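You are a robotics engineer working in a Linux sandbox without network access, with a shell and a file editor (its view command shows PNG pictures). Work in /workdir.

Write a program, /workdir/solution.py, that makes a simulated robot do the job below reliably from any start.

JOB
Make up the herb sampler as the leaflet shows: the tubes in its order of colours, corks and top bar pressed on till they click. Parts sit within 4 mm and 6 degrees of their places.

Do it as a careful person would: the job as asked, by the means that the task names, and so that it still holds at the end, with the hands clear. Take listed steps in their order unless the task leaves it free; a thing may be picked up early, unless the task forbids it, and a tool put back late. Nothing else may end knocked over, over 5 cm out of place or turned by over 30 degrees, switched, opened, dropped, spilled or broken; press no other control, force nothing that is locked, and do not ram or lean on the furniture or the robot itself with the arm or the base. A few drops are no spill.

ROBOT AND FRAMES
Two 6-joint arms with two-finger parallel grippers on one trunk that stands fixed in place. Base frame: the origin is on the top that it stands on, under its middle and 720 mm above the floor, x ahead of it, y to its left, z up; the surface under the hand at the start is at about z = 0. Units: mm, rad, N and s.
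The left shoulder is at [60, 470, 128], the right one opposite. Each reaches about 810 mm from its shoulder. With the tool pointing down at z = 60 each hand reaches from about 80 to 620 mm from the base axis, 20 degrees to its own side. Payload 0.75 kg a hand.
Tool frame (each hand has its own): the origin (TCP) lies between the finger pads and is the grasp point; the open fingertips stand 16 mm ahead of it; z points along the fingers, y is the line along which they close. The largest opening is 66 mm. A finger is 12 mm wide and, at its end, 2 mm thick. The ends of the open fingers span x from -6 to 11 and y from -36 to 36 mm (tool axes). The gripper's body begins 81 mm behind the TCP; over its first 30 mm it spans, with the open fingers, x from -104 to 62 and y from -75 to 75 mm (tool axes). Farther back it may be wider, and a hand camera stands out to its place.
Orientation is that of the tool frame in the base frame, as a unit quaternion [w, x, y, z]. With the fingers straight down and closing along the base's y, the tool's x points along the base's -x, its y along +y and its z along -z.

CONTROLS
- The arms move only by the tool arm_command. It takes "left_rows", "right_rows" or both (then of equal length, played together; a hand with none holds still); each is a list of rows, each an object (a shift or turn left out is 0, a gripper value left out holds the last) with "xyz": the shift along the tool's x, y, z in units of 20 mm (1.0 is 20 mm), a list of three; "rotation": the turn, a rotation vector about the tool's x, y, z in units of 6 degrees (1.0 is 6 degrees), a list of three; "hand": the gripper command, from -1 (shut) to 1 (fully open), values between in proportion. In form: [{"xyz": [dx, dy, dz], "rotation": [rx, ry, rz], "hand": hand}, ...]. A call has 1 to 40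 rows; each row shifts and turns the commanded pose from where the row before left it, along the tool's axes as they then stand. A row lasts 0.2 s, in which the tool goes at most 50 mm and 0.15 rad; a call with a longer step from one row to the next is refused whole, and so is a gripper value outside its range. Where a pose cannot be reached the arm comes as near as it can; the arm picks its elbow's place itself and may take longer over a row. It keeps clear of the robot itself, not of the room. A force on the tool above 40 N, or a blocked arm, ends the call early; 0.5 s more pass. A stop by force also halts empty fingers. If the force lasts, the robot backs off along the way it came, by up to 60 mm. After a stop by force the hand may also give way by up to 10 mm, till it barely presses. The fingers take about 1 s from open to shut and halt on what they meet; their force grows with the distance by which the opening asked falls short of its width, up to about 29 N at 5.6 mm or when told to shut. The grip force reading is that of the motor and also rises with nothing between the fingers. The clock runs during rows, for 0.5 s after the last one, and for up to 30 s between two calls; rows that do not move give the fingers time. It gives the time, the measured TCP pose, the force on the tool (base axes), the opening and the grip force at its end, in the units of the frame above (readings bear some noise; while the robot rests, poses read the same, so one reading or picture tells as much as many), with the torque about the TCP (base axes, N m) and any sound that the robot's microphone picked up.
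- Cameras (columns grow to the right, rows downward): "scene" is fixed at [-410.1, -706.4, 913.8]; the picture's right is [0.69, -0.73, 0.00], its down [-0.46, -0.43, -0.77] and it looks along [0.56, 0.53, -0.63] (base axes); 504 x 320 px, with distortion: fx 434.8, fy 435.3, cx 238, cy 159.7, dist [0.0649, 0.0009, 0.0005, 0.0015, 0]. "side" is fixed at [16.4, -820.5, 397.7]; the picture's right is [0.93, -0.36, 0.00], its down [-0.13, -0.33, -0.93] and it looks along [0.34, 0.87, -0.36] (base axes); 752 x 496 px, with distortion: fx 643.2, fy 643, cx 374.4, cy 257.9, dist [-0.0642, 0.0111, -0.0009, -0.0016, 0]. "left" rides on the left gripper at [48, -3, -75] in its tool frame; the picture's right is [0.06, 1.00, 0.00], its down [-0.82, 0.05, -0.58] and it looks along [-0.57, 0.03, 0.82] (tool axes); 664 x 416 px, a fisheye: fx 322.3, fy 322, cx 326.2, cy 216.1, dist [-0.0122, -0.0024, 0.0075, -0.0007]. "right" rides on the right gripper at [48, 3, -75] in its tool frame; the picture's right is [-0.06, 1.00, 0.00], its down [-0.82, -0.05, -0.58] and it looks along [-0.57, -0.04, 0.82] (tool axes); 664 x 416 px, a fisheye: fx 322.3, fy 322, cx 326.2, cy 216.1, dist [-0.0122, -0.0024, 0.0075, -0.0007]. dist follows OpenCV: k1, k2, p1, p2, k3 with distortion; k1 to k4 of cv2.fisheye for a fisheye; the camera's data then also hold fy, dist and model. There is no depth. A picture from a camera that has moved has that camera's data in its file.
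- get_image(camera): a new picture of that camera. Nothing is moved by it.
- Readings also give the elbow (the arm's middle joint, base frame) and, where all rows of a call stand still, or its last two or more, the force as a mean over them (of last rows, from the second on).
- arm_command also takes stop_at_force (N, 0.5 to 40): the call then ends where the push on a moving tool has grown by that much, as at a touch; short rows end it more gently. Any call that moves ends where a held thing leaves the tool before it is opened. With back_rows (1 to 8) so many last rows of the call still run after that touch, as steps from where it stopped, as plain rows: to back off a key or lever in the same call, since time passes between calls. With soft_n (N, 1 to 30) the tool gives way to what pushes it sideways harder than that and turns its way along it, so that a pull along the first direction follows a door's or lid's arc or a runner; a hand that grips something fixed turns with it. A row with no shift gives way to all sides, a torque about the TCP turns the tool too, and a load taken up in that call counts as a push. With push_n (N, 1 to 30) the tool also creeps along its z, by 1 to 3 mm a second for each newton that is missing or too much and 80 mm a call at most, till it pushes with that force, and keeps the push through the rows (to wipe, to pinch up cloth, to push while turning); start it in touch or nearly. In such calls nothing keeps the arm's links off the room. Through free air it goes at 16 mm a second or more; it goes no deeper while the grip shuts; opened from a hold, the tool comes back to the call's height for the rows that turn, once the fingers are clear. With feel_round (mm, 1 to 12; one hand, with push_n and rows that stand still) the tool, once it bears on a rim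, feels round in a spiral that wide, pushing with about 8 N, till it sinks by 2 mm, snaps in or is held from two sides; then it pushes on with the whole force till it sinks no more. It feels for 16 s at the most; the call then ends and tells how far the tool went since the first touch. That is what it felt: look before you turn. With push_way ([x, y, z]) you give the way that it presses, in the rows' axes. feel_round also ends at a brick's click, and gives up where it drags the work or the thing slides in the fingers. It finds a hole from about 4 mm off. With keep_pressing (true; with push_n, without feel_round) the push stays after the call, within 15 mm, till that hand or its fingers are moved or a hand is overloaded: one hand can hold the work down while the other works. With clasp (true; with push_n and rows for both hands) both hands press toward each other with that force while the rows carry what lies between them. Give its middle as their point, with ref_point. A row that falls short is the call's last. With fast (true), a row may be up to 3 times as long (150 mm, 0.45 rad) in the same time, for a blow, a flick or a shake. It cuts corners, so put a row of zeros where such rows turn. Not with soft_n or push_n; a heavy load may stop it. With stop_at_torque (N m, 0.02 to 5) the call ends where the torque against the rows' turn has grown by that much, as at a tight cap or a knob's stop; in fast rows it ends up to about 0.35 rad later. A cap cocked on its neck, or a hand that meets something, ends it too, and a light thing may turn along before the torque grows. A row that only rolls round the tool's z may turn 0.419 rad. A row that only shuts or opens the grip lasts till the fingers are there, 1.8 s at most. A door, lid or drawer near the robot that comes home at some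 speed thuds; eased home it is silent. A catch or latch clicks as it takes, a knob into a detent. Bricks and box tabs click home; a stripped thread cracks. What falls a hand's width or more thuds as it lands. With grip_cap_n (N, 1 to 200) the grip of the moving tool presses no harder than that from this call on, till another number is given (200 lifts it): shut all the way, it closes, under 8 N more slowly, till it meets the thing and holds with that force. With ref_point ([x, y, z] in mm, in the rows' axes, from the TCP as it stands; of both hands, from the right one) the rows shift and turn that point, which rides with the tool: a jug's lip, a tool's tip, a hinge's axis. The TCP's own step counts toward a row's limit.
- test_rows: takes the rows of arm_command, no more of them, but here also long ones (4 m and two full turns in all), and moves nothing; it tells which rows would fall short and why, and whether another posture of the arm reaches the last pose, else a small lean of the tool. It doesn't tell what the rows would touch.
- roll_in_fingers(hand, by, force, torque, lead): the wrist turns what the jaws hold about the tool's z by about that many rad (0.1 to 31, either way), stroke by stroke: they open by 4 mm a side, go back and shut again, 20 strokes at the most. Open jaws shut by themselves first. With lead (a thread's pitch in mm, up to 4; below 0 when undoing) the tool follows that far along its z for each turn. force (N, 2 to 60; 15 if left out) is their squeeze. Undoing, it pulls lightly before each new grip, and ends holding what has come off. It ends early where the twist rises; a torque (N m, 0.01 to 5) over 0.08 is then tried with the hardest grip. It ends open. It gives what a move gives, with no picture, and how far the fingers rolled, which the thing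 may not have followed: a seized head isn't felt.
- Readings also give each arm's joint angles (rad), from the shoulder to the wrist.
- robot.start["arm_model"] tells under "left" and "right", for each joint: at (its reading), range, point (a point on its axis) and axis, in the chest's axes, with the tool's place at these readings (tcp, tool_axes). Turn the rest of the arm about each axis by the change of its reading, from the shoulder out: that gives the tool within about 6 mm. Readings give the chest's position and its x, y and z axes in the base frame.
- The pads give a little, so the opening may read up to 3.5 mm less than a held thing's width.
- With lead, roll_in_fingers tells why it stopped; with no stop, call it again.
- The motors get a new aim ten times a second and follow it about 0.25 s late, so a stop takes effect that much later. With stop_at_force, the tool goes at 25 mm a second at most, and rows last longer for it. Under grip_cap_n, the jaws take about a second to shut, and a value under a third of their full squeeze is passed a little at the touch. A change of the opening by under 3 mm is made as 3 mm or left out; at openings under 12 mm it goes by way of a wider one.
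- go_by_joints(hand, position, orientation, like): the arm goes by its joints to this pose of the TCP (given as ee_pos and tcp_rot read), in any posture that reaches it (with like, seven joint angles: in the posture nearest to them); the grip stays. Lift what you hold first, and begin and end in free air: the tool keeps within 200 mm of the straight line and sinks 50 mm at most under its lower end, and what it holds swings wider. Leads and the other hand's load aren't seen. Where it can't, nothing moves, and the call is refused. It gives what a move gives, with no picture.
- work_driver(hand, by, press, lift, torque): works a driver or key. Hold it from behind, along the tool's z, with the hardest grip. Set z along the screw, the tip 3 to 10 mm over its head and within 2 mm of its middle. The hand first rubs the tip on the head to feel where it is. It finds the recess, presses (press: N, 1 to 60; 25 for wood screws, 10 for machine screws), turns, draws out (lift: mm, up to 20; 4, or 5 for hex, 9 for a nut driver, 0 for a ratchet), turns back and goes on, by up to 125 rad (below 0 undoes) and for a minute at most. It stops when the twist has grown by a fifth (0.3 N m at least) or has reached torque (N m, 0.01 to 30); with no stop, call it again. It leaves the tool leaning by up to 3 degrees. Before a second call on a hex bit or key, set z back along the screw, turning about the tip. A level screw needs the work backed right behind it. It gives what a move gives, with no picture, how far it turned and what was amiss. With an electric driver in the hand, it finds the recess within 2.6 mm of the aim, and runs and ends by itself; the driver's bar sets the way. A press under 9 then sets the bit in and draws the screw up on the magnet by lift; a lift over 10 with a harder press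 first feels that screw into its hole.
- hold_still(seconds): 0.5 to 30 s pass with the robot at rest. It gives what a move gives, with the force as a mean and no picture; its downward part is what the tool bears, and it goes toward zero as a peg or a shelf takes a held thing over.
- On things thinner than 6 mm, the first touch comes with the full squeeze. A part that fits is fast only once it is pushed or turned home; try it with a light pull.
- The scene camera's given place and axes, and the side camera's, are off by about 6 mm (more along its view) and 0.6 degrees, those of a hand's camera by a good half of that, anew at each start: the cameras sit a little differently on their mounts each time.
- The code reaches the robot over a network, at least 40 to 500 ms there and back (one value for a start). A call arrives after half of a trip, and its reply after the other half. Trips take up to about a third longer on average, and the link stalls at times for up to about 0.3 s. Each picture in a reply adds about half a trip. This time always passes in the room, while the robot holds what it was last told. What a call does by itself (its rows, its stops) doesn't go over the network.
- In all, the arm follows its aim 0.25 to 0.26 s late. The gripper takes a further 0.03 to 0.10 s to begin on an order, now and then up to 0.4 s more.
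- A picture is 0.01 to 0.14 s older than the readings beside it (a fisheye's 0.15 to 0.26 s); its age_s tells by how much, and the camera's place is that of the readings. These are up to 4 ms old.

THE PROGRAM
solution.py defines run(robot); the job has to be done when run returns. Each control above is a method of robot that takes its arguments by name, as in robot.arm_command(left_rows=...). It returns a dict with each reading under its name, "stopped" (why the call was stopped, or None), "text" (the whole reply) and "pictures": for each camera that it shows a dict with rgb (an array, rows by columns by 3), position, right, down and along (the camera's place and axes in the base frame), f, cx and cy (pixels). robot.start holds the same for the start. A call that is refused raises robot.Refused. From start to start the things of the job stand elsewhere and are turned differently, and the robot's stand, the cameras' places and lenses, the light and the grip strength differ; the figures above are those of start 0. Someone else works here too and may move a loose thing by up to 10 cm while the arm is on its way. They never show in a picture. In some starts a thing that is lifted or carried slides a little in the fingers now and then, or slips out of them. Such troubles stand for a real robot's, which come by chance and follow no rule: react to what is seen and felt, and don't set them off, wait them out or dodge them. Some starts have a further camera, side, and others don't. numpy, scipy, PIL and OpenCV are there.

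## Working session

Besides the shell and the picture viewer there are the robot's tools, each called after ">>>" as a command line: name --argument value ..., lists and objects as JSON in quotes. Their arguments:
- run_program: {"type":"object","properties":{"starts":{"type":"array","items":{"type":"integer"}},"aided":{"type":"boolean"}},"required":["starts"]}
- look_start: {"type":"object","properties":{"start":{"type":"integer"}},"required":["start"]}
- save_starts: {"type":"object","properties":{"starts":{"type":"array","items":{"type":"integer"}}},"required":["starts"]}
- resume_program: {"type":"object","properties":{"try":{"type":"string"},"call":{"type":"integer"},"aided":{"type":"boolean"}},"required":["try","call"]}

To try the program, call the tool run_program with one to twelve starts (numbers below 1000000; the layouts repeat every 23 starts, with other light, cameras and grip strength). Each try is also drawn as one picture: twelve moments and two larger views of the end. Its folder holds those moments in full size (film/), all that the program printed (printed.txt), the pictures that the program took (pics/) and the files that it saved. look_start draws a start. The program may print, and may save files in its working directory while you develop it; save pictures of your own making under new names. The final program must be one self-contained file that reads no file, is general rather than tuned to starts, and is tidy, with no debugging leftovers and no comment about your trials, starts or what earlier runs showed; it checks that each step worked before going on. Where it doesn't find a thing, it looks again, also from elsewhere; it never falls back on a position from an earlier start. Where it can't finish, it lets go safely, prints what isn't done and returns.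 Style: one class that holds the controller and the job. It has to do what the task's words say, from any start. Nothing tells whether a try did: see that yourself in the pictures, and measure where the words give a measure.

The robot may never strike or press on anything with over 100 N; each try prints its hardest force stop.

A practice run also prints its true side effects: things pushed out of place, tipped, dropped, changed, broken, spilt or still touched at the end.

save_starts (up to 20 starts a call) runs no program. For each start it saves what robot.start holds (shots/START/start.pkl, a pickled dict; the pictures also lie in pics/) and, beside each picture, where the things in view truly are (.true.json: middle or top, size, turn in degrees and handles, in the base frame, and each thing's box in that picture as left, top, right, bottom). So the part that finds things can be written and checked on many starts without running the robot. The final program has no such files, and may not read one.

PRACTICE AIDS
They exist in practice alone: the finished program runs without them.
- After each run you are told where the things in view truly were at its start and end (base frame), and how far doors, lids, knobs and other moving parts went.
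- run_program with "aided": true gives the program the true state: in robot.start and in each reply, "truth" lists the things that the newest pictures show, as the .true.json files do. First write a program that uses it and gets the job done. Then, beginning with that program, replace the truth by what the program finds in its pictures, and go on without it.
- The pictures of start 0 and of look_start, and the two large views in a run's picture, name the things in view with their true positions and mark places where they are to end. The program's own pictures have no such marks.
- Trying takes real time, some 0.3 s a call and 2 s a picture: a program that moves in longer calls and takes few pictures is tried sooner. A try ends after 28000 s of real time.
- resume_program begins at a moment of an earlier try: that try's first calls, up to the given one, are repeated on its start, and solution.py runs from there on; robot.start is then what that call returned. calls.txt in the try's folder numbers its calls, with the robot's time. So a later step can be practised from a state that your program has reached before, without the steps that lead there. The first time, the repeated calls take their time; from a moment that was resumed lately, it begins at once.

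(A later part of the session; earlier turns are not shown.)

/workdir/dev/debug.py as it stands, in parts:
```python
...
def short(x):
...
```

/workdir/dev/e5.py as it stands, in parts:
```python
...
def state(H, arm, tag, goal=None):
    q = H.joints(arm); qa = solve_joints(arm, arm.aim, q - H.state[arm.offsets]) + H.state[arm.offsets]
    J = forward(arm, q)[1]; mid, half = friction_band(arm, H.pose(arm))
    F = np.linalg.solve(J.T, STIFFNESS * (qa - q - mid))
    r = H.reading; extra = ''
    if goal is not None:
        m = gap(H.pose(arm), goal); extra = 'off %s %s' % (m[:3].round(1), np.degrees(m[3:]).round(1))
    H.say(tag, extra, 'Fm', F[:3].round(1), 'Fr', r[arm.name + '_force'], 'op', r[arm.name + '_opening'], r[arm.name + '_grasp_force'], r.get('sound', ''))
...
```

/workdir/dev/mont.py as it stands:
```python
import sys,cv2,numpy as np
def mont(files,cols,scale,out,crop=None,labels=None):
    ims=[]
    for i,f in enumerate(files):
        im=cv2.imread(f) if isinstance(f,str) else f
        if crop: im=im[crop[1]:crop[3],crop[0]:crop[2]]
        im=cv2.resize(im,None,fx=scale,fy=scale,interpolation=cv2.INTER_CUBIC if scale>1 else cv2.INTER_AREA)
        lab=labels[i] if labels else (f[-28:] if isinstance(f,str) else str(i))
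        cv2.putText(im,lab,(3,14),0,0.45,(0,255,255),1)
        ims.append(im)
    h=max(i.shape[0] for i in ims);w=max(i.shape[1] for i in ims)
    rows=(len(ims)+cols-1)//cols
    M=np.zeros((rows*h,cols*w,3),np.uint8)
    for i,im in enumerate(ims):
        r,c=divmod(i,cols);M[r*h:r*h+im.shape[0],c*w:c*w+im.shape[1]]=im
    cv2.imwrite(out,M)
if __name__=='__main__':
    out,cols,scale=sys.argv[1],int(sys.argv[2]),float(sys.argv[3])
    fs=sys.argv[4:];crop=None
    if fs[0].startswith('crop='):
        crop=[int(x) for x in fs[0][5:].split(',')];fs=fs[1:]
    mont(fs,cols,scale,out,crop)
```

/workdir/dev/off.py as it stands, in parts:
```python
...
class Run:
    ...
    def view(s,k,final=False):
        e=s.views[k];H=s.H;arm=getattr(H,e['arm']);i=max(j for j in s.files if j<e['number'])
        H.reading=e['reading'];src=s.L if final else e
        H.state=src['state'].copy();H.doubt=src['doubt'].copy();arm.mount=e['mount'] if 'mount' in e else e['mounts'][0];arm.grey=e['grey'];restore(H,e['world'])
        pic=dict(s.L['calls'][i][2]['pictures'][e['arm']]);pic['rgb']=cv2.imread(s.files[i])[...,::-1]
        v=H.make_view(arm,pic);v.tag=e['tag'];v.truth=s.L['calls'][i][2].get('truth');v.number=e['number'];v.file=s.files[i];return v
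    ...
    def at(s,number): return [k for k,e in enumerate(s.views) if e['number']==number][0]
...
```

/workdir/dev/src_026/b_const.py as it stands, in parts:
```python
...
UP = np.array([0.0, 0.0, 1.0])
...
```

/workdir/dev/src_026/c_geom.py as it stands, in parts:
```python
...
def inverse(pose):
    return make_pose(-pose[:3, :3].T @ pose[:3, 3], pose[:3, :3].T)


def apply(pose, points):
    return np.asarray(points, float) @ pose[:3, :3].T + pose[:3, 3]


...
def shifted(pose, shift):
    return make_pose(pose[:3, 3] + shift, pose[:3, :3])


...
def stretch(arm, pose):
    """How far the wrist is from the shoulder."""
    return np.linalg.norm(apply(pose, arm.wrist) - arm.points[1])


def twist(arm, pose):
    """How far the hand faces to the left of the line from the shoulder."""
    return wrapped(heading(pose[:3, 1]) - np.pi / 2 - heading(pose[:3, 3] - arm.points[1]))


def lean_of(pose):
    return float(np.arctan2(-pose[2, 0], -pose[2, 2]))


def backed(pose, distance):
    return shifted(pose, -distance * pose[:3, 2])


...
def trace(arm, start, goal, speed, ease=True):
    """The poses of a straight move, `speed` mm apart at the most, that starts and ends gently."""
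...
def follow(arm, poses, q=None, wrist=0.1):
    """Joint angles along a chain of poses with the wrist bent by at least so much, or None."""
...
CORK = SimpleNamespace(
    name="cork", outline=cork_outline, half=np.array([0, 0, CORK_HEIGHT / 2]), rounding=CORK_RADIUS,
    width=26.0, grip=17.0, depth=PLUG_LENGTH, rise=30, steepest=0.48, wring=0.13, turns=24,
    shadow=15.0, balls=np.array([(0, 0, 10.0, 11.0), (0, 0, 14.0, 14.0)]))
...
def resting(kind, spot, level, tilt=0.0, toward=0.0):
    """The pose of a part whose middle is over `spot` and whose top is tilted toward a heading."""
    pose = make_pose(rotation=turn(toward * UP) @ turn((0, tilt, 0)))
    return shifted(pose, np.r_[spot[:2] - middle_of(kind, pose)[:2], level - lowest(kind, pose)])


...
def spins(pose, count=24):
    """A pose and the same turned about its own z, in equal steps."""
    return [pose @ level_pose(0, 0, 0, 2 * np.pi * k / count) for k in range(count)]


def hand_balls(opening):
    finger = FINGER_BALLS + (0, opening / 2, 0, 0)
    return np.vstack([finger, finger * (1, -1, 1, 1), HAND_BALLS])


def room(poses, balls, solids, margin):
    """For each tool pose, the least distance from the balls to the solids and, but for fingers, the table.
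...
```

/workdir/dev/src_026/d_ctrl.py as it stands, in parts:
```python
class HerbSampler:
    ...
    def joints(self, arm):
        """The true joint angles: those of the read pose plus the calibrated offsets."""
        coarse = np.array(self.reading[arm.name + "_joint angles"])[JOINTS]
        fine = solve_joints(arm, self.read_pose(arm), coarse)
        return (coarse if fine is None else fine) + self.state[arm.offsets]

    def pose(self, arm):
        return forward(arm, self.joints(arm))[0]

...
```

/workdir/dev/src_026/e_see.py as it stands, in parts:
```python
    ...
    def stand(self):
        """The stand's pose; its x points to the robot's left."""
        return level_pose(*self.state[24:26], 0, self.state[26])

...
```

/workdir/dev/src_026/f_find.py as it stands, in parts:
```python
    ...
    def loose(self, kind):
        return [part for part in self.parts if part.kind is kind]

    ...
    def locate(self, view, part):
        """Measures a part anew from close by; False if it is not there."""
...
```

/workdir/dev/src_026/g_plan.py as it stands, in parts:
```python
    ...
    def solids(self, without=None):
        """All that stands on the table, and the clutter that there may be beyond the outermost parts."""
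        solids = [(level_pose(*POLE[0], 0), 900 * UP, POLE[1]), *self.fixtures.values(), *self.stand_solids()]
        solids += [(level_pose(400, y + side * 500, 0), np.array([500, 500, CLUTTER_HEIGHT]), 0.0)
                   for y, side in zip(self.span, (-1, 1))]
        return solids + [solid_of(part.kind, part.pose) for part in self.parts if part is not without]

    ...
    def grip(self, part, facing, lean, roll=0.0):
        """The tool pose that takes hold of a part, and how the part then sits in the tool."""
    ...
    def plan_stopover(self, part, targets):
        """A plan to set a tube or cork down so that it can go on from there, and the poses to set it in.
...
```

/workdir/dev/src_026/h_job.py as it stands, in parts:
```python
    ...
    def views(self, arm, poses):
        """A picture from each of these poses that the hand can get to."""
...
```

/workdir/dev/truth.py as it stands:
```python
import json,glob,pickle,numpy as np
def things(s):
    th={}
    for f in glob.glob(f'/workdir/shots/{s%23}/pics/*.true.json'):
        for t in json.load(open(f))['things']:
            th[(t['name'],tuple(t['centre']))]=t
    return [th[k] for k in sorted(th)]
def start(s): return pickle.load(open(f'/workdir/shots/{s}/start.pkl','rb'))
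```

```bash
cd /workdir/dev; cat off.py debug.py e23.py none.py build.sh t68.py lg.sh; cat t52.py
```

```text
import os
os.environ['OMP_NUM_THREADS']=os.environ['OPENBLAS_NUM_THREADS']='1'
"""offline access to the pictures of a run"""
import pickle,glob,os,json,copy
from sol import *
cv2.setNumThreads(0)
from mont import mont
import truth
exec(open('/workdir/dev/debug.py').read())
class Fake:
    class Refused(Exception): pass
class Run:
        s.path=path if os.path.isdir(path) else '/workdir/runs/'+path
        s.L=pickle.load(open(s.path+'/log.pkl','rb'));s.seed=int(s.path.rstrip('/').split('start')[-1])
        files=sorted((f for f in glob.glob(s.path+'/pics/*.png') if not os.path.basename(f).startswith('000_')),key=lambda f:int(os.path.basename(f).split('_')[0]))
        gi=[i for i,c in enumerate(s.L['calls']) if c[0]=='get_image']
        s.files=dict(zip(gi,files[len(files)-len(gi):]));s.views=s.L['views']
        r=Fake();r.start=s.L['start'];s.H=HerbSampler(r)
    def view(s,k,final=False):
        e=s.views[k];H=s.H;arm=getattr(H,e['arm']);i=max(j for j in s.files if j<e['number'])
        H.reading=e['reading'];src=s.L if final else e
        H.state=src['state'].copy();H.doubt=src['doubt'].copy();arm.mount=e['mount'] if 'mount' in e else e['mounts'][0];arm.grey=e['grey'];restore(H,e['world'])
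        pic=dict(s.L['calls'][i][2]['pictures'][e['arm']]);pic['rgb']=cv2.imread(s.files[i])[...,::-1]
        v=H.make_view(arm,pic);v.tag=e['tag'];v.truth=s.L['calls'][i][2].get('truth');v.number=e['number'];v.file=s.files[i];return v
    def find(s,word): return [k for k,e in enumerate(s.views) if word in e['tag']]
    def at(s,number): return [k for k,e in enumerate(s.views) if e['number']==number][0]
def image(v,scale=1):
    im=np.ascontiguousarray(v.rgb[...,::-1].astype(np.uint8))
    return cv2.resize(im,None,fx=scale,fy=scale,interpolation=cv2.INTER_CUBIC) if scale!=1 else im
def dots(im,px,scale=1,col=(255,0,255),r=1):
    for p in np.atleast_2d(px):
        if np.isfinite(p).all() and abs(p).max()<5000: cv2.circle(im,tuple((((p+.5)*scale-.5)*16).round().astype(int).tolist()),int(r*16),col,-1,cv2.LINE_AA,4)
def outline(im,v,pose,shape,scale=1,col=(255,0,255),r=1):
    o=shape(apply(inverse(pose),v.pose[:3,3]));dots(im,pixels_of(v,apply(pose,o[:,:3])),scale,col,r)
def crop(im,c,half,scale=1):
    c=(np.array(c)*scale).astype(int);h=(np.array(half)*scale*np.ones(2)).astype(int)
    p=cv2.copyMakeBorder(im,4000//4,4000//4,4000//4,4000//4,cv2.BORDER_CONSTANT);c=np.clip(c,-1000+h,np.array(im.shape[1::-1])+1000-h)+1000
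    return p[c[1]-h[1]:c[1]+h[1],c[0]-h[0]:c[0]+h[0]].copy()
def label(im,text): cv2.putText(im,text,(3,13),0,.42,(0,0,0),3);cv2.putText(im,text,(3,13),0,.42,(0,255,255),1);return im
def start_view(s,name):
    r=Fake();r.start=truth.start(s);H=HerbSampler(r);arm=getattr(H,name);r.get_image=lambda camera:r.start;r.hold_still=lambda seconds:r.start
    return H,H.look(arm)
def true_in(s,name): return json.load(open(f'/workdir/shots/{s}/pics/000_{name}.true.json'))['things']

def replay(path):
    """views in order with a calibration that is redone by the present code"""
    R=Run(path);r=Fake();r.start=R.L['start'];H=HerbSampler(r)
    for e in R.views:
        arm=getattr(H,e['arm']);i=max(j for j in R.files if j<e['number']);H.reading=e['reading']
        if arm.mount is None: arm.mount=e['mount'] if 'mount' in e else e['mounts'][0]
        pic=dict(R.L['calls'][i][2]['pictures'][e['arm']]);pic['rgb']=cv2.imread(R.files[i])[...,::-1]
        v=H.make_view(arm,pic);v.tag=e['tag'];v.seed=R.seed;v.number=e['number'];yield H,v

def views_of(path,*tags):
    """views with the final offline calibration"""
    st=pickle.load(open(path+'/recal.pkl','rb'))
    for H,v in replay(path):
        if v.tag.startswith(tags):
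            H.state,H.doubt=st[0].copy(),st[1].copy();H.place(v);H.mask_fingers(v);yield H,v
def nearest(seed,word,p):
    ts=[t for t in truth.things(seed) if word in t['name']]
    if not ts: return None,np.full(3,999.)
    t=min(ts,key=lambda t:np.linalg.norm(t['centre']-p));return t,p-t['centre']
RUNS=sorted(glob.glob('/workdir/runs/00[79]*'))
def pmap(f,xs):
    from multiprocessing import Pool
    with Pool(2) as P: return P.map(f,xs)


# ================================================================ development harness
import pickle, os, sys, time, traceback, copy


def plain(reply):
    out = {k: v for k, v in reply.items() if k not in ("pictures",)}
    out["pictures"] = {c: {k: v for k, v in p.items() if k != "rgb"} for c, p in reply.get("pictures", {}).items()}
    return out


class Spy:
    """Passes calls on to the robot and keeps them for offline replay."""

    def __init__(self, robot):
        self.robot, self.start, self.Refused = robot, robot.start, robot.Refused
        self.calls, self.truth, self.now = [], {}, 0.0
        self.file = open("log.txt", "w", buffering=1)

    def say(self, *words):
        print("[%d %.0fs]" % (len(self.calls), self.now), *words, file=self.file)

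    def __getattr__(self, name):
        def call(**kwargs):
            try:
                reply = getattr(self.robot, name)(**kwargs)
            except self.robot.Refused as error:
                self.calls.append((name, kwargs, str(error)))
                self.say("REFUSED", name, error)
                raise
            self.calls.append((name, kwargs, plain(reply)))
            self.now = reply.get("time_s", self.now)
            for line in reply.get("text", "").split("\n"):
                if any(w in line.lower() for w in ("sound", "click", "thud", "heard")): self.say("SOUND", line[:200])
            if reply.get("stopped"):
                self.say("STOPPED", name, reply["stopped"])
            return reply
        return call


def flat(part):
    return part and {**vars(part), "kind": part.kind.name}


def dump(H):
    return copy.deepcopy(dict(places=[flat(p) for p in H.places], fixtures=H.fixtures, span=H.span, plate=H.plate, lost=H.lost, stand_lost=H.stand_lost,
                              parts=[flat(p) for p in H.parts], loads=[flat(a.load) for a in (H.left, H.right)]))


def restore(H, world):
    kinds = {k.name: k for k in (TUBE, CORK, BAR)}
    back = lambda d: d and SimpleNamespace(**{**d, "kind": kinds[d["kind"]]})
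    world = copy.deepcopy(world)
    H.parts = [back(p) for p in world.pop("parts")]
    if "slots" in world:
        colours = world["colours"] or [None] * 6
        H.places = [make_place(TUBE, "t", x, HOLE_FLOOR, c) for x, c in zip(HOLES, colours[::-1] if world["plate"] > 0 else colours)] + [make_place(CORK, "c", x, CORK_SEAT) for x in HOLES] + [make_place(BAR, "b", 0, POST_TOP)]
        for p, f in zip(H.places, world["slots"] + world["corked"] + [world["bar_on"]]): p.filled = p.done = f
        world["stand_lost"] = False
    else: H.places = [back(p) for p in world.pop("places")]
    for p in H.places: vars(p).setdefault("presses", 0)
    world.setdefault("span", (-430, 480))
    H.left.load, H.right.load = [back(p) for p in world.pop("loads")]
    vars(H).update(world)


def short(x):
    if isinstance(x, SimpleNamespace):
        if hasattr(x, "side"): return x.name[0].upper()
        if hasattr(x, "rgb"): return "v%d" % x.number
        if hasattr(x, "seat"): return x.name
        if hasattr(x, "way"): return "plan(%s %s c%.0f)" % (x.arm.name[0].upper(), np.degrees(x.way).round().astype(int).tolist(), x.cost)
        if hasattr(x, "kind"): return "%s(%s t%.0f)" % (x.kind.name, middle_of(x.kind, x.pose).round(1).tolist(), np.degrees(tilt_of(x.pose)))
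        if hasattr(x, "outline"): return x.name
        if hasattr(x, "share"): return "fit(%d %.2f)" % (x.hits, x.share)
    if isinstance(x, np.ndarray):
        if x.shape == (6,): return "%s%s" % (x[:3].round(1).tolist(), np.degrees(x[3:]).round(1).tolist())
        return str((x[:3, 3] if x.shape == (4, 4) else x).round(1).tolist())
    if isinstance(x, (list, tuple)): return "[%d]" % len(x) if len(x) > 6 else "[" + " ".join(map(short, x)) + "]"
    if callable(x): return ""
    return "%.2f" % x if isinstance(x, float) else str(x)


def traced(name, before=False):
    def method(self, *args, **kwargs):
        text = name + " " + " ".join(map(short, args))
        if before: self.say(">", text); self.tag = name
        try:
            result = getattr(HerbSampler, name)(self, *args, **kwargs)
        except Trouble as trouble:
            if not getattr(trouble, "told", 0): self.say("TROUBLE in", text, ":", trouble)
            trouble.told = 1
            raise
        if not before: self.say("   ", name, *map(short, args), "->", short(result))
        return result
    return method


class Dev(HerbSampler):
    for _name in ("put", "take", "set_down", "put_aside", "insert", "recover", "survey_stand", "calibrate", "survey_leaflet", "inspect", "thumb"): locals()[_name] = traced(_name, True)
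    for _name in ("locate", "find_stand", "plate_side", "find_tubes", "find_corks", "find_bars", "calibrate_mount", "carry"): locals()[_name] = traced(_name)

    def track_stand(self, view, *args):
        self.place(view); a, t = self.stand(), view.tool
        result = super().track_stand(view, *args)
        self.say("    track", short(view), None if result is None else short(gap(inverse(self.stand()) @ view.tool, inverse(a) @ t)), short(result))
        return result

    def check_load(self, view, arm):
        a = arm.load.held
        result = super().check_load(view, arm)
        self.say("    load", short(view), short(view.arm), short(result), short(gap(arm.load.held, a)))
        return result

    def measure(self, view, place):
        pose = super().measure(view, place)
        self.say("    measure", short(view), place.name, None if pose is None else short(gap(pose, self.stand() @ place.seat)))
        return pose

    def press(self, arm, point, forces):
        self.pressing = point, apply(self.pose(arm), point)
        self.say("    touch", short(apply(inverse(self.stand()), self.pressing[1])), "lean %.0f" % np.degrees(lean_of(self.pose(arm))))
        try: return super().press(arm, point, forces)
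        finally: self.pressing = None

    def lead(self, arm, *angles):
        super().lead(arm, *angles)
        if getattr(self, "pressing", None):
            out = unit((self.pressing[1] - arm.points[1]) * (1, 1, 0)); axes = np.array([out, np.cross(UP, out), UP])
            self.say("      pressed", short(axes @ (apply(self.pose(arm), self.pressing[0]) - self.pressing[1])), short(axes @ self.reading[arm.name + "_force"]))

    def ease(self, arm, point, goal):
        before = self.miss(arm, point, goal)
        super().ease(arm, point, goal)
        self.say("      ease", short(before * (1, 1, 1, 138)), "->", short(self.miss(arm, point, goal) * (1, 1, 1, 138)))

    def wring(self, arm, point, angle):
        before = self.pose(arm)
        super().wring(arm, point, angle)
        self.say("      wring", short(-self.miss(arm, point, before) * (1, 1, 1, 138)))

    def set_opening(self, arm, opening):
        super().set_opening(arm, opening)
        self.say("    opening", short(opening), self.opening(arm), self.reading[arm.name + "_grasp_force"])

    def checkpoint(self, name):
        arms = [{k: getattr(a, k) for k in ("aim", "trim", "mount", "grey")} for a in (self.left, self.right)]
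        pickle.dump(dict(world=dump(self), state=self.state, doubt=self.doubt, arms=arms, calls=len(self.robot.calls)), open("cp_%s.pkl" % name, "wb"))
        self.say("CHECKPOINT", name, len(self.robot.calls))

    def resume(self, path):
        cp = pickle.load(open(path, "rb"))
        restore(self, cp["world"]); self.state, self.doubt = cp["state"], cp["doubt"]
        for arm, values in zip((self.left, self.right), cp["arms"]): vars(arm).update(values)

    def persist(self, step, *arguments):
        self.checkpoint("%03d" % len(self.robot.calls))
        return super().persist(step, *arguments)

    def __init__(self, robot):
        super().__init__(Spy(robot))
        self.say, self.shots, self.tag = self.robot.say, [], ""
        self.truth0 = robot.start.get("truth")

    def look(self, arm, *args, **kwargs):
        view = super().look(arm, *args, **kwargs)
        view.number = len(self.robot.calls)
        self.shots.append(dict(number=view.number, arm=arm.name, tag=self.tag, reading=plain(self.reading),
                               state=self.state.copy(), doubt=self.doubt.copy(), mount=arm.mount,
                               grey=arm.grey, world=dump(self)))
        return view

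    def save(self):
        pickle.dump(dict(start=plain(self.robot.start), calls=self.robot.calls, views=self.shots,
                         state=self.state, doubt=self.doubt), open("log.pkl", "wb"))

    def true(self, word):
        return [t for t in self.truth0 if word in t["name"]]


def guarded(job, work):
    try:
        work()
    except Exception:
        job.say(traceback.format_exc())
        print(traceback.format_exc().splitlines()[-1][-150:])
    finally:
        job.save()


def run(robot):
    H = Dev(robot)
    guarded(H, H.run)
    H.checkpoint("end")


def resumed(robot, folder, name):
    """A Dev at checkpoint `name` of an earlier try; resume_program must be given the same call."""
    class Old:
        start = pickle.load(open(folder + "/log.pkl", "rb"))["start"]
        def __getattr__(self, key): return getattr(robot, key)
    H = Dev(Old())
    H.resume("%s/cp_%s.pkl" % (folder, name))
    H.reading = H.robot.hold_still(seconds=0.5)
    return H


class Dropper(Dev):
    """Lets go of parts on the way, for practice. drops: {(kind name, n-th carry): part of the way}"""
    drops, carries, due = {}, None, None

    def carry(self, arm, *args):
        self.carries = self.carries or {}
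        name = arm.load.kind.name
        self.carries[name] = self.carries.get(name, 0) + 1
        self.due = self.drops.get((name, self.carries[name]))
        try: return super().carry(arm, *args)
        finally: self.due = None

    def send(self, arm, aims, opening=None):
        if self.due is not None and arm.load:
            aims, self.due = aims[:1 + int(self.due * len(aims))], None
            super().send(arm, aims)
            self.say("DROP", arm.load.kind.name, short(self.pose(arm)))
            self.robot.arm_command(**{arm.name + "_rows": [{"hand": 2 * (arm.load.width + 3.5) / 66 - 1}, {}, {}]})
            return self.call(self.robot.arm_command, **{arm.name + "_rows": [{"hand": -1}]})
        super().send(arm, aims, opening)


def resumed_at(robot, folder, number):
    """A Dev as it was at picture `number` of an earlier try."""
    L = pickle.load(open(folder + "/log.pkl", "rb"))
    class Old:
        start = L["start"]
        def __getattr__(self, key): return getattr(robot, key)
    H = Dev(Old())
    cps = sorted(f for f in os.listdir(folder) if f.startswith("cp_") and f[3].isdigit() and int(f[3:-4]) <= number)
    H.resume(folder + "/" + cps[-1])
    e = [e for e in L["views"] if e["number"] == number][0]
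    restore(H, e["world"]); H.state, H.doubt = e["state"], e["doubt"]
    H.reading = H.robot.hold_still(seconds=0.5)
    H.recover()
    return H


def run(robot):
    H = resumed_at(robot, "/workdir/runs/022_start9", 423)
    def work():
        for place in H.places:
            if not place.done: H.persist(H.put, place)
        H.persist(H.clear_away)
    guarded(H, work)

#!/bin/bash
# build.sh [experiment.py]: sol.py = the clean program; solution.py = sol.py + debug + experiment
cd /workdir/dev; cat src/*.py > sol.py
if [ -n "$1" ]; then cat sol.py debug.py $1 > ../solution.py; else cp sol.py ../solution.py; fi
python3 -m py_compile ../solution.py
from off import *
R=Run('025_start34');H=R.H
ks=[k for k,e in enumerate(R.views) if 660<e['number']<745];last=None
for k in ks:
    v=R.view(k);c=H.find_corks(v)
    if c: print(v.number,v.arm.name,short(c),[round(x.share,2) for x in c]);last=c[0]
H.parts.append(last);place=[p for p in H.places if not p.done][0];targets=[H.stand()@s for s in spins(place.seat)]
print(short(H.plan(last,targets,30,.48,last)));p,s=H.plan_stopover(last,targets);print(short(p),s and short(s[0]))
#!/bin/bash
# lg.sh run 'start pattern' [lines] : the log from the first match on, without the small stuff
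awk "/$2/{p=1} p" /workdir/runs/$1/log.txt | grep -vE "${4:-track v[0-9]* .-?0\.[0-9], -?0\.[0-9], -?0\.[0-9]\]|^ |^Trace|^$}" | sed -E 's/^\[([0-9]*) [0-9]*s\] +/\1 /' | cut -c1-150 | head -${3:-60}
"""the whole job without the robot, on true layouts with jitter"""
from sim import *
import time,sys
class Run2(Dry):
    out=None
    def look(s,arm): return SimpleNamespace(arm=arm)
    def track_stand(s,*a): return True
    def locate(s,v,p): return True
    def check_load(s,*a): return True
    def survey(s,*a): pass
    def settle(s,*a): pass
    def ease(s,arm,point,goal): s.move(arm,goal)
    def enter(s,arm,mouth): s.move(arm,s.over(arm,mouth,-9));return True
    def lower(s,arm,most): s.move(arm,shifted(s.pose(arm),-7*UP))
    def press(s,*a): s.clicked=True
    def anchor(s,a): s.out.append('ANCHOR')
    def measure(s,v,place): return s.stand()@place.seat
    def set_opening(s,arm,o): s.op[arm.name]=o or s.recent.kind.width
    def belongs(s,c): return [p for p in s.places if p.colour==c][0]
    def take(s,part,plan):
        assert len(s.out)<40,s.out
        if plan.cost>25 or tilt_of(part.pose)>.5 or s.margin<8: s.out.append('%s%s%d!%d%s'%(part.kind.name[:2],plan.arm.name[0].upper(),round(np.degrees(plan.way[1])),plan.cost,'m%d'%s.margin*(s.margin<8)))
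        return super().take(part,plan)
    def set_down(s,arm,poses): s.out.append('s' if tilt_of(poses[0])<.5 else 'y');super().set_down(arm,poses)
    def put_aside(s,arm): s.out.append('ASIDE');super().put_aside(arm)
    def put(s,place):
        try: super().put(place)
        except Trouble as t: s.out.append('<%s>'%t);raise
def one(seed):
    H=Run2(seed%23,seed);H.out=[];t0=time.time();H.stand_lost=False
    if seed>=100:
        rng=np.random.default_rng(seed);H.state[24:]+=rng.normal(size=3)*(8,8,.03)
    names=['moringa','roselle','lemongrass','blue','turmeric','basil'];holes=HOLES[::-1] if H.front else HOLES
    for p in H.loose(TUBE): p.colour=p.name
    H.note_block(H.loose(TUBE))
    row=[make_place(TUBE,'t',holes[k],HOLE_FLOOR,names[k]) for k in range(6)]
    H.places=[p for st in (row[:3],row[3:]) for p in sorted(st,key=lambda p:p.seat[0,3])]+[make_place(CORK,'c',x,CORK_SEAT) for x in HOLES[[2,1,0,3,4,5]]]+[make_place(BAR,'b',0,POST_TOP)]
    try:
        for place in H.places:
            for k in range(2):
                try: H.clicked=False;H.put(place);break
                except Trouble:
                    if k: raise
        H.clear_away()
    except Trouble as e: H.out.append('FAILED')
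    return '%d %.0fs '%(seed,time.time()-t0)+' '.join(H.out)[:260]
if __name__=='__main__': print('\n'.join(pmap(one,[int(a) for a in sys.argv[1:]] or range(23))))
```

```bash
cd /workdir/dev; cat sim.py; ./lg.sh 026_start45 'CHECKPOINT 343' 50; sed -n 355,364p ../runs/026_start45/calls.txt | cut -c1-250
```

```text
"""planning without the robot, on the true layouts"""
from off import *
LEAF={0:(620,-24,-90),5:(625,-51,-90),1:(586,-9,-79),10:(602,-83,-95),11:(620,72,-92),12:(620,35,-88),15:(613,43,-94),2:(603,148,-94),20:(605,-60,-90),22:(595,17,-83),4:(615,-9,-87),6:(593,36,-90),9:(613,190,-90)}
class Dry(HerbSampler):
    def __init__(s,seed,rs=0):
        r=Fake();r.start=truth.start(seed);super().__init__(r);s.state[:]=0;s.q={};s.op={};s.moves=[];rng=np.random.default_rng(rs)
        for arm in (s.left,s.right):
            x,y,z,f,l=PARKING;s.q[arm.name]=follow(arm,[make_pose((x,y*arm.side,z),tool_axes(0))])[0];s.op[arm.name]=66
        for t in truth.things(seed):
            c=np.array(t['centre']);n=t['name']
            if 'teak' in n: s.state[24:]=*c[:2],np.radians(t['yaw']%180);s.front=t['yaw']<0
            elif n.endswith('tube'): s.parts.append(SimpleNamespace(kind=TUBE,pose=level_pose(*c[:2],6),name=n.split()[0]))
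            elif n=='cork': s.parts.append(SimpleNamespace(kind=CORK,pose=resting(CORK,c,6*(c[2]>16),np.radians(t['tilt']),rng.uniform(0,6.28))))
            elif n=='top bar': s.parts.append(SimpleNamespace(kind=BAR,pose=level_pose(*c[:2],0,np.radians(t['yaw']))))
        ys=[p.pose[1,3] for p in s.parts];s.span=(min(ys)-40,max(ys)+40)
        x,y,yaw=LEAF.get(seed%23,(615,0,-90));a=np.radians(yaw+90);half=np.array([LEAFLET_LENGTH/2,LEAFLET_WIDTH/2,30])
        sheet=make_pose(np.array([x,y,0])-96.5*direction(a),turn(a*UP)@turn((0,-LEAFLET_SLOPE,0)));s.fixtures['leaflet']=sheet@make_pose(half*(1,0,-1)),half,0.
    def joints(s,arm): return s.q[arm.name]
    def opening(s,arm): return s.op[arm.name]
    def move(s,arm,*goals,speed=32,opening=None,free=True):
        poses=[p for leg in zip((s.pose(arm),*goals),goals) for p in trace(arm,*leg,speed)];ch=follow(arm,poses,s.q[arm.name])
        if ch is None: raise NoWay('cannot follow')
        s.q[arm.name]=ch[-1];s.moves.append(len(goals))
        if opening is not None: s.op[arm.name]=opening
343 CHECKPOINT 343 343
343 > put cork 2
343 > take cork([402.6, -224.3, 18.2] t67) plan(R [12, -22, 0] c11)
346 locate v346 cork([404.5, -219.9, 12.6] t71) -> True
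348 opening 0 25.4 32.5
349 > set_down R [24]
350 carry R [24] 36.00 0.95 -> 1
352 load v352 R True [-1.6, -0.2, 1.2][0.4, -0.9, -0.5]
357 opening 38.40 38.3 0.1
358 > take cork([215.0, 150.0, 11.4] t0) plan(L [-64, 10, 0] c5)
358 TROUBLE in take cork([215.0, 150.0, 11.4] t0) plan(L [-64, 10, 0] c5) : the right arm finds no free way to [ 290. -370.  240.]
358 > recover 
360 REFUSED go_by_joints it found no way there; nothing moved
360 TROUBLE in recover  : the robot refuses: it found no way there; nothing moved
360 > recover 
362 REFUSED go_by_joints it found no way there; nothing moved
362 TROUBLE in recover  : the robot refuses: it found no way there; nothing moved
362 > recover 
364 REFUSED go_by_joints it found no way there; nothing moved
364 TROUBLE in recover  : the robot refuses: it found no way there; nothing moved
364 > recover 
366 REFUSED go_by_joints it found no way there; nothing moved
366 TROUBLE in recover  : the robot refuses: it found no way there; nothing moved
366 > recover 
368 REFUSED go_by_joints it found no way there; nothing moved
368 TROUBLE in recover  : the robot refuses: it found no way there; nothing moved
368 > recover 
370 REFUSED go_by_joints it found no way there; nothing moved
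370 TROUBLE in recover  : the robot refuses: it found no way there; nothing moved
370 > recover 
372 REFUSED go_by_joints it found no way there; nothing moved
372 TROUBLE in recover  : the robot refuses: it found no way there; nothing moved
372 > recover 
374 REFUSED go_by_joints it found no way there; nothing moved
374 TROUBLE in recover  : the robot refuses: it found no way there; nothing moved
374 > recover 
376 REFUSED go_by_joints it found no way there; nothing moved
376 TROUBLE in recover  : the robot refuses: it found no way there; nothing moved
376 > recover 
378 REFUSED go_by_joints it found no way there; nothing moved
378 TROUBLE in recover  : the robot refuses: it found no way there; nothing moved
378 > recover 
380 REFUSED go_by_joints it found no way there; nothing moved
380 TROUBLE in recover  : the robot refuses: it found no way there; nothing moved
380 CHECKPOINT 380 380
380 > recover 
382 REFUSED go_by_joints it found no way there; nothing moved
382 TROUBLE in recover  : the robot refuses: it found no way there; nothing moved
382 > recover 
384 REFUSED go_by_joints it found no way there; nothing moved
355 621.5 s arm_command
356 623.1 s arm_command
357 624.2 s arm_command
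358 626.7 s arm_command
359 637.8 s go_by_joints
360 638.8 s go_by_joints
361 639.9 s go_by_joints
362 640.9 s go_by_joints
363 642.0 s go_by_joints
364 643.0 s go_by_joints
```

```bash
cd /workdir/dev; cat > t70.py <<'E'
from off import *
R=Run('026_start45');H=R.H
v=R.view(R.at(352))
H.reading=R.L['calls'][357][2]
arm=H.right;part=arm.load;arm.load=None;part.pose=resting(CORK,np.array([215,150,0.]),0);H.parts.append(part)
print(H.reading['right_joint angles'],H.reading['right_elbow'],H.reading['left_ee_pos'],H.reading['left_elbow'])
p=H.pose(arm);print(p.round(2),'lean',lean_of(p),'twist',twist(arm,p),'stretch',stretch(arm,p),H.joints(arm).round(2),arm.limits.round(2))
print('stand',short(H.stand()),H.state[26])
S=H.solids();b=hand_balls(38)
for k,s in enumerate(S): print(k,short(s[0]),room([p],b,[s],0).round(1),end='; ')
for d in ([0,0,40],[0,0,90],[0,0,140],[0,-50,0],[0,-50,40],[30,-80,40],[0,-100,60]):
    g=shifted(p,np.array(d));ps=trace(arm,p,g,9,False)
    print(d,room(ps,b,S,8).min().round(1),follow(arm,ps,wrist=.25) is not None,follow(arm,ps,H.joints(arm),wrist=.1) is not None,round(stretch(arm,g)))
for c in R.L['calls'][349:358]:
    if isinstance(c[2],dict) and 'right_ee_pos' in c[2]: print(c[0],c[2]['right_ee_pos'],c[2]['right_joint angles'])
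E
python3 t70.py
```

```text
[1.644, 0.934, 0.0, 0.89, -0.92, 1.196, 1.552] [39.9, -194.0, 259.1] [284.7, 368.4, 242.3] [13.0, 488.9, 430.1]
[[-6.6000e-01 -2.7000e-01  7.0000e-01  1.7548e+02]
 [-1.8000e-01  9.6000e-01  2.1000e-01  1.3677e+02]
 [-7.3000e-01  1.0000e-02 -6.8000e-01  4.8550e+01]
 [ 0.0000e+00  0.0000e+00  0.0000e+00  1.0000e+00]] lean 0.8170845707387202 twist -1.1052513092162735 stretch 569.0982151629623 [ 1.61  0.93  0.9  -0.85  1.22  1.61] [[-3.05 -1.82  0.03 -3.05 -1.83 -3.05]
 [ 3.05  1.22  2.8   3.05  2.2   3.05]]
stand [331.6, -33.8, 0.0] 1.504578999220421
0 [60.0, 0.0, 0.0] [12.2]; 1 [343.4, 276.9, 13.0] [48.4]; 2 [613.7, 16.8, 115.0] [48.4]; 3 [331.6, -33.8, 20.0] [48.4]; 4 [322.5, -171.5, 73.0] [48.4]; 5 [340.8, 103.9, 73.0] [48.4]; 6 [333.0, -12.9, 65.0] [48.4]; 7 [335.8, 29.0, 65.0] [48.4]; 8 [338.6, 70.9, 65.0] [48.4]; 9 [324.7, -138.6, 65.0] [48.4]; 10 [327.5, -96.7, 65.0] [48.4]; 11 [330.2, -54.8, 65.0] [48.4]; 12 [330.2, -54.8, 120.4] [48.4]; 13 [327.5, -96.7, 120.4] [48.4]; 14 [324.7, -138.6, 120.4] [48.4]; 15 [333.0, -12.9, 120.4] [48.4]; 16 [400.0, -927.0, 0.0] [48.4]; 17 [400.0, 881.3, 0.0] [48.4]; 18 [420.0, -8.3, 8.2] [48.4]; 19 [259.3, -240.6, 16.6] [48.4]; 20 [215.0, 150.0, 11.4] [26.2]; [0, 0, 40] 4.2 True True 574
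[0, 0, 90] 4.2 True True 585
[0, 0, 140] 4.2 True True 600
[0, -50, 0] -44.3 True True 519
[0, -50, 40] -44.3 True True 525
[30, -80, 40] -73.3 True True 495
[0, -100, 60] -77.4 True True 481
arm_command [194.9, 162.1, 70.5] [1.595, 1.0, 0.0, 0.724, -0.918, 1.234, 1.45]
hold_still [194.9, 162.0, 70.5] [1.595, 1.0, 0.0, 0.724, -0.918, 1.236, 1.45]
arm_command [195.0, 159.7, 37.7] [1.59, 1.018, 0.0, 0.796, -0.93, 1.171, 1.52]
arm_command [194.7, 159.1, 35.8] [1.592, 1.014, 0.0, 0.813, -0.944, 1.161, 1.529]
arm_command [195.2, 162.3, 35.8] [1.59, 1.019, 0.0, 0.799, -0.937, 1.152, 1.532]
arm_command [195.1, 161.5, 36.0] [1.59, 1.019, 0.0, 0.799, -0.935, 1.157, 1.529]
arm_command [194.2, 160.9, 30.4] [1.59, 1.019, 0.0, 0.817, -0.935, 1.141, 1.536]
arm_command [162.7, 149.1, 56.7] [1.644, 0.934, 0.0, 0.89, -0.92, 1.196, 1.552]
```

```bash
cd /workdir/dev; ls ../runs/026_start45/ ../runs/026_start45/film | head -60; cat >> t70.py <<'E'
print('wrist',apply(p,arm.wrist).round(), arm.wrist.round(), arm.points.round())
E
python3 t70.py | tail -7
```

```text
../runs/026_start45/:
calls.txt
cp_000.pkl
cp_006.pkl
cp_018.pkl
cp_031.pkl
cp_038.pkl
cp_047.pkl
cp_051.pkl
cp_073.pkl
cp_097.pkl
cp_122.pkl
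cp_149.pkl
cp_174.pkl
cp_202.pkl
cp_241.pkl
cp_275.pkl
cp_307.pkl
cp_343.pkl
cp_380.pkl
cp_end.pkl
film
film.png
log.pkl
log.txt
pics
printed.txt
solution.py

../runs/026_start45/film:
00_0s.png
01_25s.png
02_62s.png
03_82s.png
04_110s.png
05_161s.png
06_212s.png
07_296s.png
08_366s.png
09_454s.png
10_623s.png
11_670s.png
arm_command [162.7, 149.1, 56.7] [1.644, 0.934, 0.0, 0.89, -0.92, 1.196, 1.552]
wrist [ 36.  96. 185.] [  -0.    0. -200.] [[  60. -470.   80.]
 [  60. -470.  128.]
 [ 102. -421.  427.]
 [ 231. -272.  464.]
 [ 295. -197.  482.]
 [ 294. -198.  377.]]
```

View /workdir/runs/026_start45/film/11_670s.png

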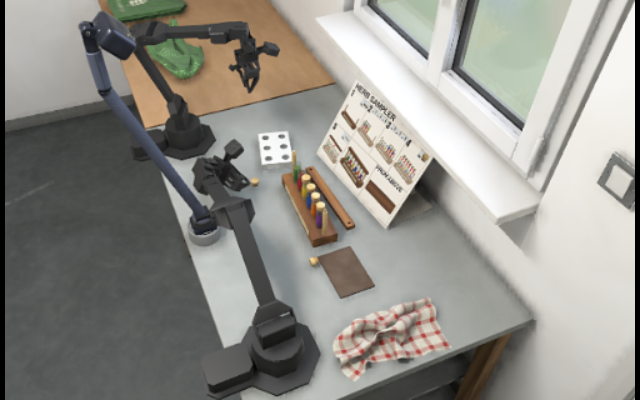

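```bash
cd /workdir/dev; for s in 43 51 52; do echo == $s; grep -n -B7 -A8 "cannot be brought" ../runs/026_start$s/log.txt | grep -vE "track|ease|CHECK" | sed -E 's/^[0-9]*[-:]\[([0-9]*) [0-9]*s\] +/\1 /' | cut -c1-130 | head -32; done; echo == 47;  grep -n -B12 -A8 "fingers missed" ../runs/026_start47/log.txt | sed -E 's/^[0-9]*[-:]\[([0-9]*) [0-9]*s\] +/\1 /' | cut -c1-130
```

```text
== 43
440 opening 38.20 38.1 0.0
441 > take cork([215.0, -30.0, 13.4] t90) plan(R [90, 50, 0] c21)
444 locate v444 cork([212.8, -28.1, 12.2] t94) -> True
447 locate v447 cork([214.4, -27.8, 11.7] t94) -> True
450 opening 0 25.2 33.4
451 > set_down R [24]
451 TROUBLE in carry R [24] 36.00 0.95 : the cork cannot be brought to its place
451 > recover 
453 > put cork 1
453 TROUBLE in carry R [24] 30 0.48 : the cork cannot be brought to its place
453 > put_aside R
453 > set_down R [1296]
454 carry R [1296] 36.00 0.95 -> 180
456 load v456 R True [-0.5, 0.1, -0.9][-0.2, 0.2, -0.2]
461 opening 38.20 38.1 0.0
462 > take cork([215.0, -30.0, 13.8] t92) plan(R [90, 50, 0] c27)
465 locate v465 cork([216.0, -31.4, 12.5] t93) -> True
468 locate v468 cork([217.8, -30.3, 11.7] t94) -> True
== 51
360 load v360 R True [0.6, -0.4, -0.6][-1.1, -0.1, 0.5]
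365 opening 34.80 34.8 0.1
366 > take cork([200.0, -90.0, 13.4] t90) plan(R [45, 50, 0] c21)
369 locate v369 cork([201.5, -90.9, 13.6] t93) -> True
372 locate v372 cork([202.5, -89.0, 14.0] t94) -> True
374 opening 0 25.2 32.8
375 > set_down R [24]
375 TROUBLE in carry R [24] 36.00 0.95 : the cork cannot be brought to its place
375 > recover 
377 > put cork 3
377 TROUBLE in carry R [24] 30 0.48 : the cork cannot be brought to its place
377 > put_aside R
377 > set_down R [1296]
378 carry R [1296] 36.00 0.95 -> 1068
380 load v380 R True [-2.1, -0.1, 1.9][-0.2, -0.1, -0.2]
386 opening 38.20 38.2 0.0
387 > take cork([215.0, -150.0, 13.8] t92) plan(R [135, 50, 0] c25)
390 locate v390 cork([218.0, -148.6, 13.2] t94) -> True
393 locate v393 cork([216.9, -147.4, 13.0] t94) -> True
--
532 pressed [-0.2, 0.1, -0.6] [3.4, 0.4, -1.3]
533 > put cork 1
533 > take cork([382.4, -347.6, 11.0] t66) plan(R [87, 18, 0] c36)
537 locate v537 cork([383.8, -344.8, 10.9] t73) -> True
539 opening 0 25.2 32.9
540 > set_down R [24]
540 TROUBLE in carry R [24] 36.00 0.95 : the cork cannot be brought to its place
540 > recover 
542 > put cork 1
542 TROUBLE in carry R [24] 30 0.48 : the cork cannot be brought to its place
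542 > put_aside R
542 > set_down R [1296]
== 52
371 pressed [5.4, -0.8, 1.9] [0.2, -0.8, -4.3]
372 > put cork 2
372 > take cork([422.6, -256.0, 11.4] t68) plan(R [-16, -22, 0] c12)
375 locate v375 cork([421.9, -255.4, 10.2] t71) -> True
377 opening 0 25.2 28.2
378 > set_down R [24]
378 TROUBLE in carry R [24] 36.00 0.95 : the cork cannot be brought to its place
378 > recover 
380 > put cork 2
380 TROUBLE in carry R [24] 30 0.48 : the cork cannot be brought to its place
380 > put_aside R
380 > set_down R [1296]
381 carry R [1296] 36.00 0.95 -> 223
383 load v383 R True [0.2, -0.0, -0.5][0.3, -1.2, -0.4]
389 opening 38.20 38.1 0.1
390 > take cork([185.0, -120.0, 11.4] t0) plan(R [55, 26, 0] c6)
393 locate v393 cork([187.5, -112.2, 11.0] t0) -> True
395 opening 0 25.2 28.2
== 47
343 > take cork([320.5, -270.3, 14.0] t0) plan(R [82, 10, 0] c1)
347 locate v347 cork([319.2, -269.5, 16.5] t0) -> True
349 opening 0 25.3 30.2
350 > set_down R [24]
351 carry R [24] 36.00 0.95 -> 5
353 load v353 R True [0.7, -0.1, 0.5][-0.1, 1.1, 0.0]
358 opening 38.30 38.2 0.0
359 > take cork([215.0, 30.0, 11.4] t0) plan(L [-71, 10, 0] c5)
363 locate v363 cork([215.7, 28.3, 11.1] t0) -> True
365 ease [2.9, -0.9, 1.1, 0.0] -> [1.2, -0.1, 0.7, 0.1]
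366 opening 0 0.0 22.0
367 opening 45.00 45.3 0.1
368 TROUBLE in take cork([215.0, 30.0, 11.4] t0) plan(L [-71, 10, 0] c5) : the fingers missed the cork
368 > recover 
370 > put cork 2
370 > take cork([215.7, 28.3, 11.1] t0) plan(L [-101, 10, 0] c6)
373 locate v373 cork([215.7, 28.3, 11.1] t0) -> False
373 find_corks v373 -> []
373 TROUBLE in take cork([215.7, 28.3, 11.1] t0) plan(L [-101, 10, 0] c6) : the cork is not where it was
373 > recover 
375 > put cork 2
```

```bash
cd /workdir/dev; ./lg.sh 026_start47 '^.375 ' 22; rm -f /tmp/a.png; python3 show.py 2 0.9 026_start47:353,361,363,373
```

```text
375 > put cork 2
378 find_corks v378 -> [cork([330.8, -103.6, 13.7] t68) cork([269.1, -26.8, 10.2] t1)]
378 > take cork([269.1, -26.8, 10.2] t1) plan(L [23, 26, 0] c19)
381 locate v381 cork([267.8, -27.9, 12.7] t1) -> True
383 ease [1.9, 2.2, 0.0, 0.0] -> [-0.4, 0.4, 0.7, 0.8]
384 opening 0 25.3 30.0
386 carry L [24] 30 0.48 -> 13
386 > insert L [63.0, 0.0, 109.0]
388 load v388 L True [0.3, 0.1, 0.4][0.3, 0.6, -0.2]
391 load v391 L True [-0.0, 0.0, 0.1][0.1, 0.2, -0.0]
392 ease [-1.4, 0.9, -4.5, 0.0] -> [-1.0, 0.5, -0.3, 0.3]
393 ease [-1.0, 0.5, -0.3, 0.3] -> [1.0, -0.3, 0.6, -0.5]
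394 ease [1.0, -0.3, 0.6, -0.5] -> [1.0, -0.4, 1.4, -0.2]
395 ease [1.0, -0.4, 1.4, -0.2] -> [-0.0, -0.1, 0.1, 0.0]
396 ease [-0.0, -0.1, -8.9, 0.0] -> [-0.6, -0.1, 0.2, 0.3]
397 ease [-0.6, -0.1, -6.0, 0.3] -> [0.1, 0.1, -1.5, 0.5]
399 opening 38.30 38.4 0.0
400 > inspect cork 2
402 measure v402 cork 2 [-0.0, -0.5, 0.9][0.1, 0.9, -0.0]
402 > thumb cork 2 0
406 ease [-1.0, -0.8, -6.7, -0.2] -> [-1.3, 1.2, -1.9, -0.5]
407 ease [-1.3, 1.2, -1.9, -0.5] -> [0.4, 0.1, 1.0, 0.2]
```

View /tmp/a.png

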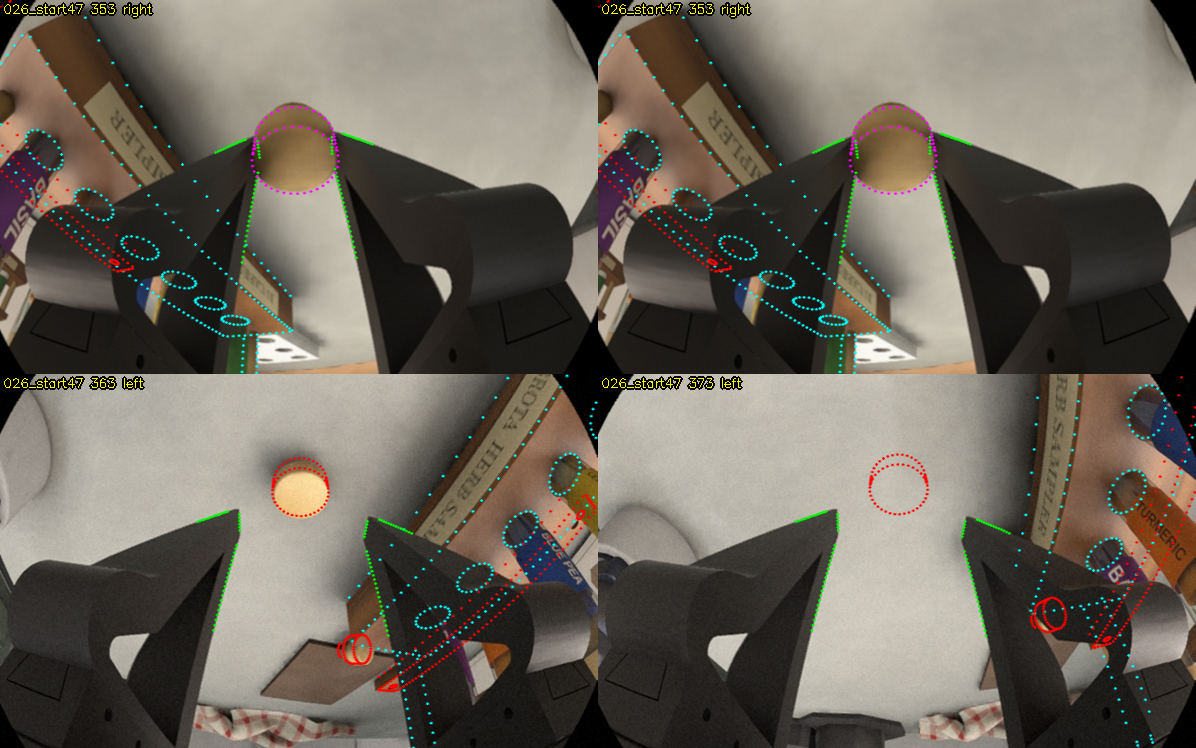

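```bash
cd /workdir/dev; cat > t71.py <<'E'
from off import *
for name,n0,n1 in (('026_start43',444,451),('026_start51',369,375),('026_start51',537,540),('026_start52',375,378)):
    R=Run(name);H=R.H
    v=R.view(R.at(n0));part=H.recent=min(H.loose(CORK),key=lambda p:np.linalg.norm(p.pose[:3,3]-apply(v.pose,[0,0,140])))
    place=[p for p in H.places if not p.done][0];targets=[H.stand()@s for s in spins(place.seat)]
    plan,st=H.plan_stopover(part,targets)
    print(name,short(part),short(plan),short(st[0]))
    H.locate(v,part)
    k=R.at(n0)+1
    while not R.views[k]['world']['loads'][1]:k+=1
    held=R.views[k]['world']['loads'][1]['held'];arm=H.right
    for tag,h in (('plan',inverse(shifted(plan.stops[1],-36*UP))@st[0]),('real',held)):
        print(tag,'tilt in tool',np.degrees(np.arctan2(h[0,2],-h[2,2])).round(1),np.degrees(h[1,2]).round(1),h[:3,3].round(1))
    h0=H.grip(part,*plan.way)[1]
    for tag,h in (('real',held),):
      for t in st:
        tool=t@inverse(h)
        ch=[tool, backed(tool, 25), backed(tool, 50), shifted(tool, 36 * UP)]
        if abs(twist(arm,tool))<2.05:
            q=follow(arm,ch,wrist=-1)
            r=room([ch],hand_balls(39),H.solids(part),8).min()
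            if r>-6 and max(stretch(arm,p) for p in ch)<610: print('  ',tag,'lean %.0f twist %.2f stretch %.0f room %.1f'%(np.degrees(lean_of(tool)),twist(arm,tool),max(stretch(arm,p) for p in ch),r),None if q is None else min(x[4] for x in q).round(2))
E
python3 t71.py
```

```text
026_start43 cork([215.0, -30.0, 13.4] t90) plan(R [90, 50, 0] c21) [215.0, -90.0, 0.0]
plan tilt in tool 40.0 -0.0 [-7.4 -0.  23.5]
real tilt in tool 43.9 -0.0 [-8.5  0.  23.3]
   real lean -44 twist 0.12 stretch 597 room 13.7 None
   real lean -44 twist 0.38 stretch 589 room 15.6 None
   real lean -44 twist 0.63 stretch 572 room 0.9 1.85
026_start51 cork([200.0, -90.0, 13.4] t90) plan(R [45, 50, 0] c21) [200.0, -90.0, 0.0]
plan tilt in tool 40.0 0.0 [-7.4 -0.  23.5]
real tilt in tool 43.8 -0.0 [-9.1  0.  21.8]
   real lean -44 twist 0.09 stretch 591 room -4.3 None
   real lean -44 twist 0.35 stretch 583 room 13.0 None
026_start51 cork([382.4, -347.6, 11.0] t66) plan(R [87, 18, 0] c36) [215.0, -150.0, 0.0]
plan tilt in tool 48.1 -0.0 [-9.2  0.  21.9]
real tilt in tool 54.5 -0.0 [-10.3   0.   21.1]
026_start52 cork([422.6, -256.0, 11.4] t68) plan(R [-16, -22, 0] c12) [215.0, 210.0, 0.0]
plan tilt in tool -45.8 -0.0 [15.7 -0.  22.3]
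real tilt in tool -48.5 -0.0 [17.9  0.  21.5]
   real lean 49 twist -0.83 stretch 607 room 23.1 None
   real lean 49 twist -0.04 stretch 548 room 16.7 0.28
```

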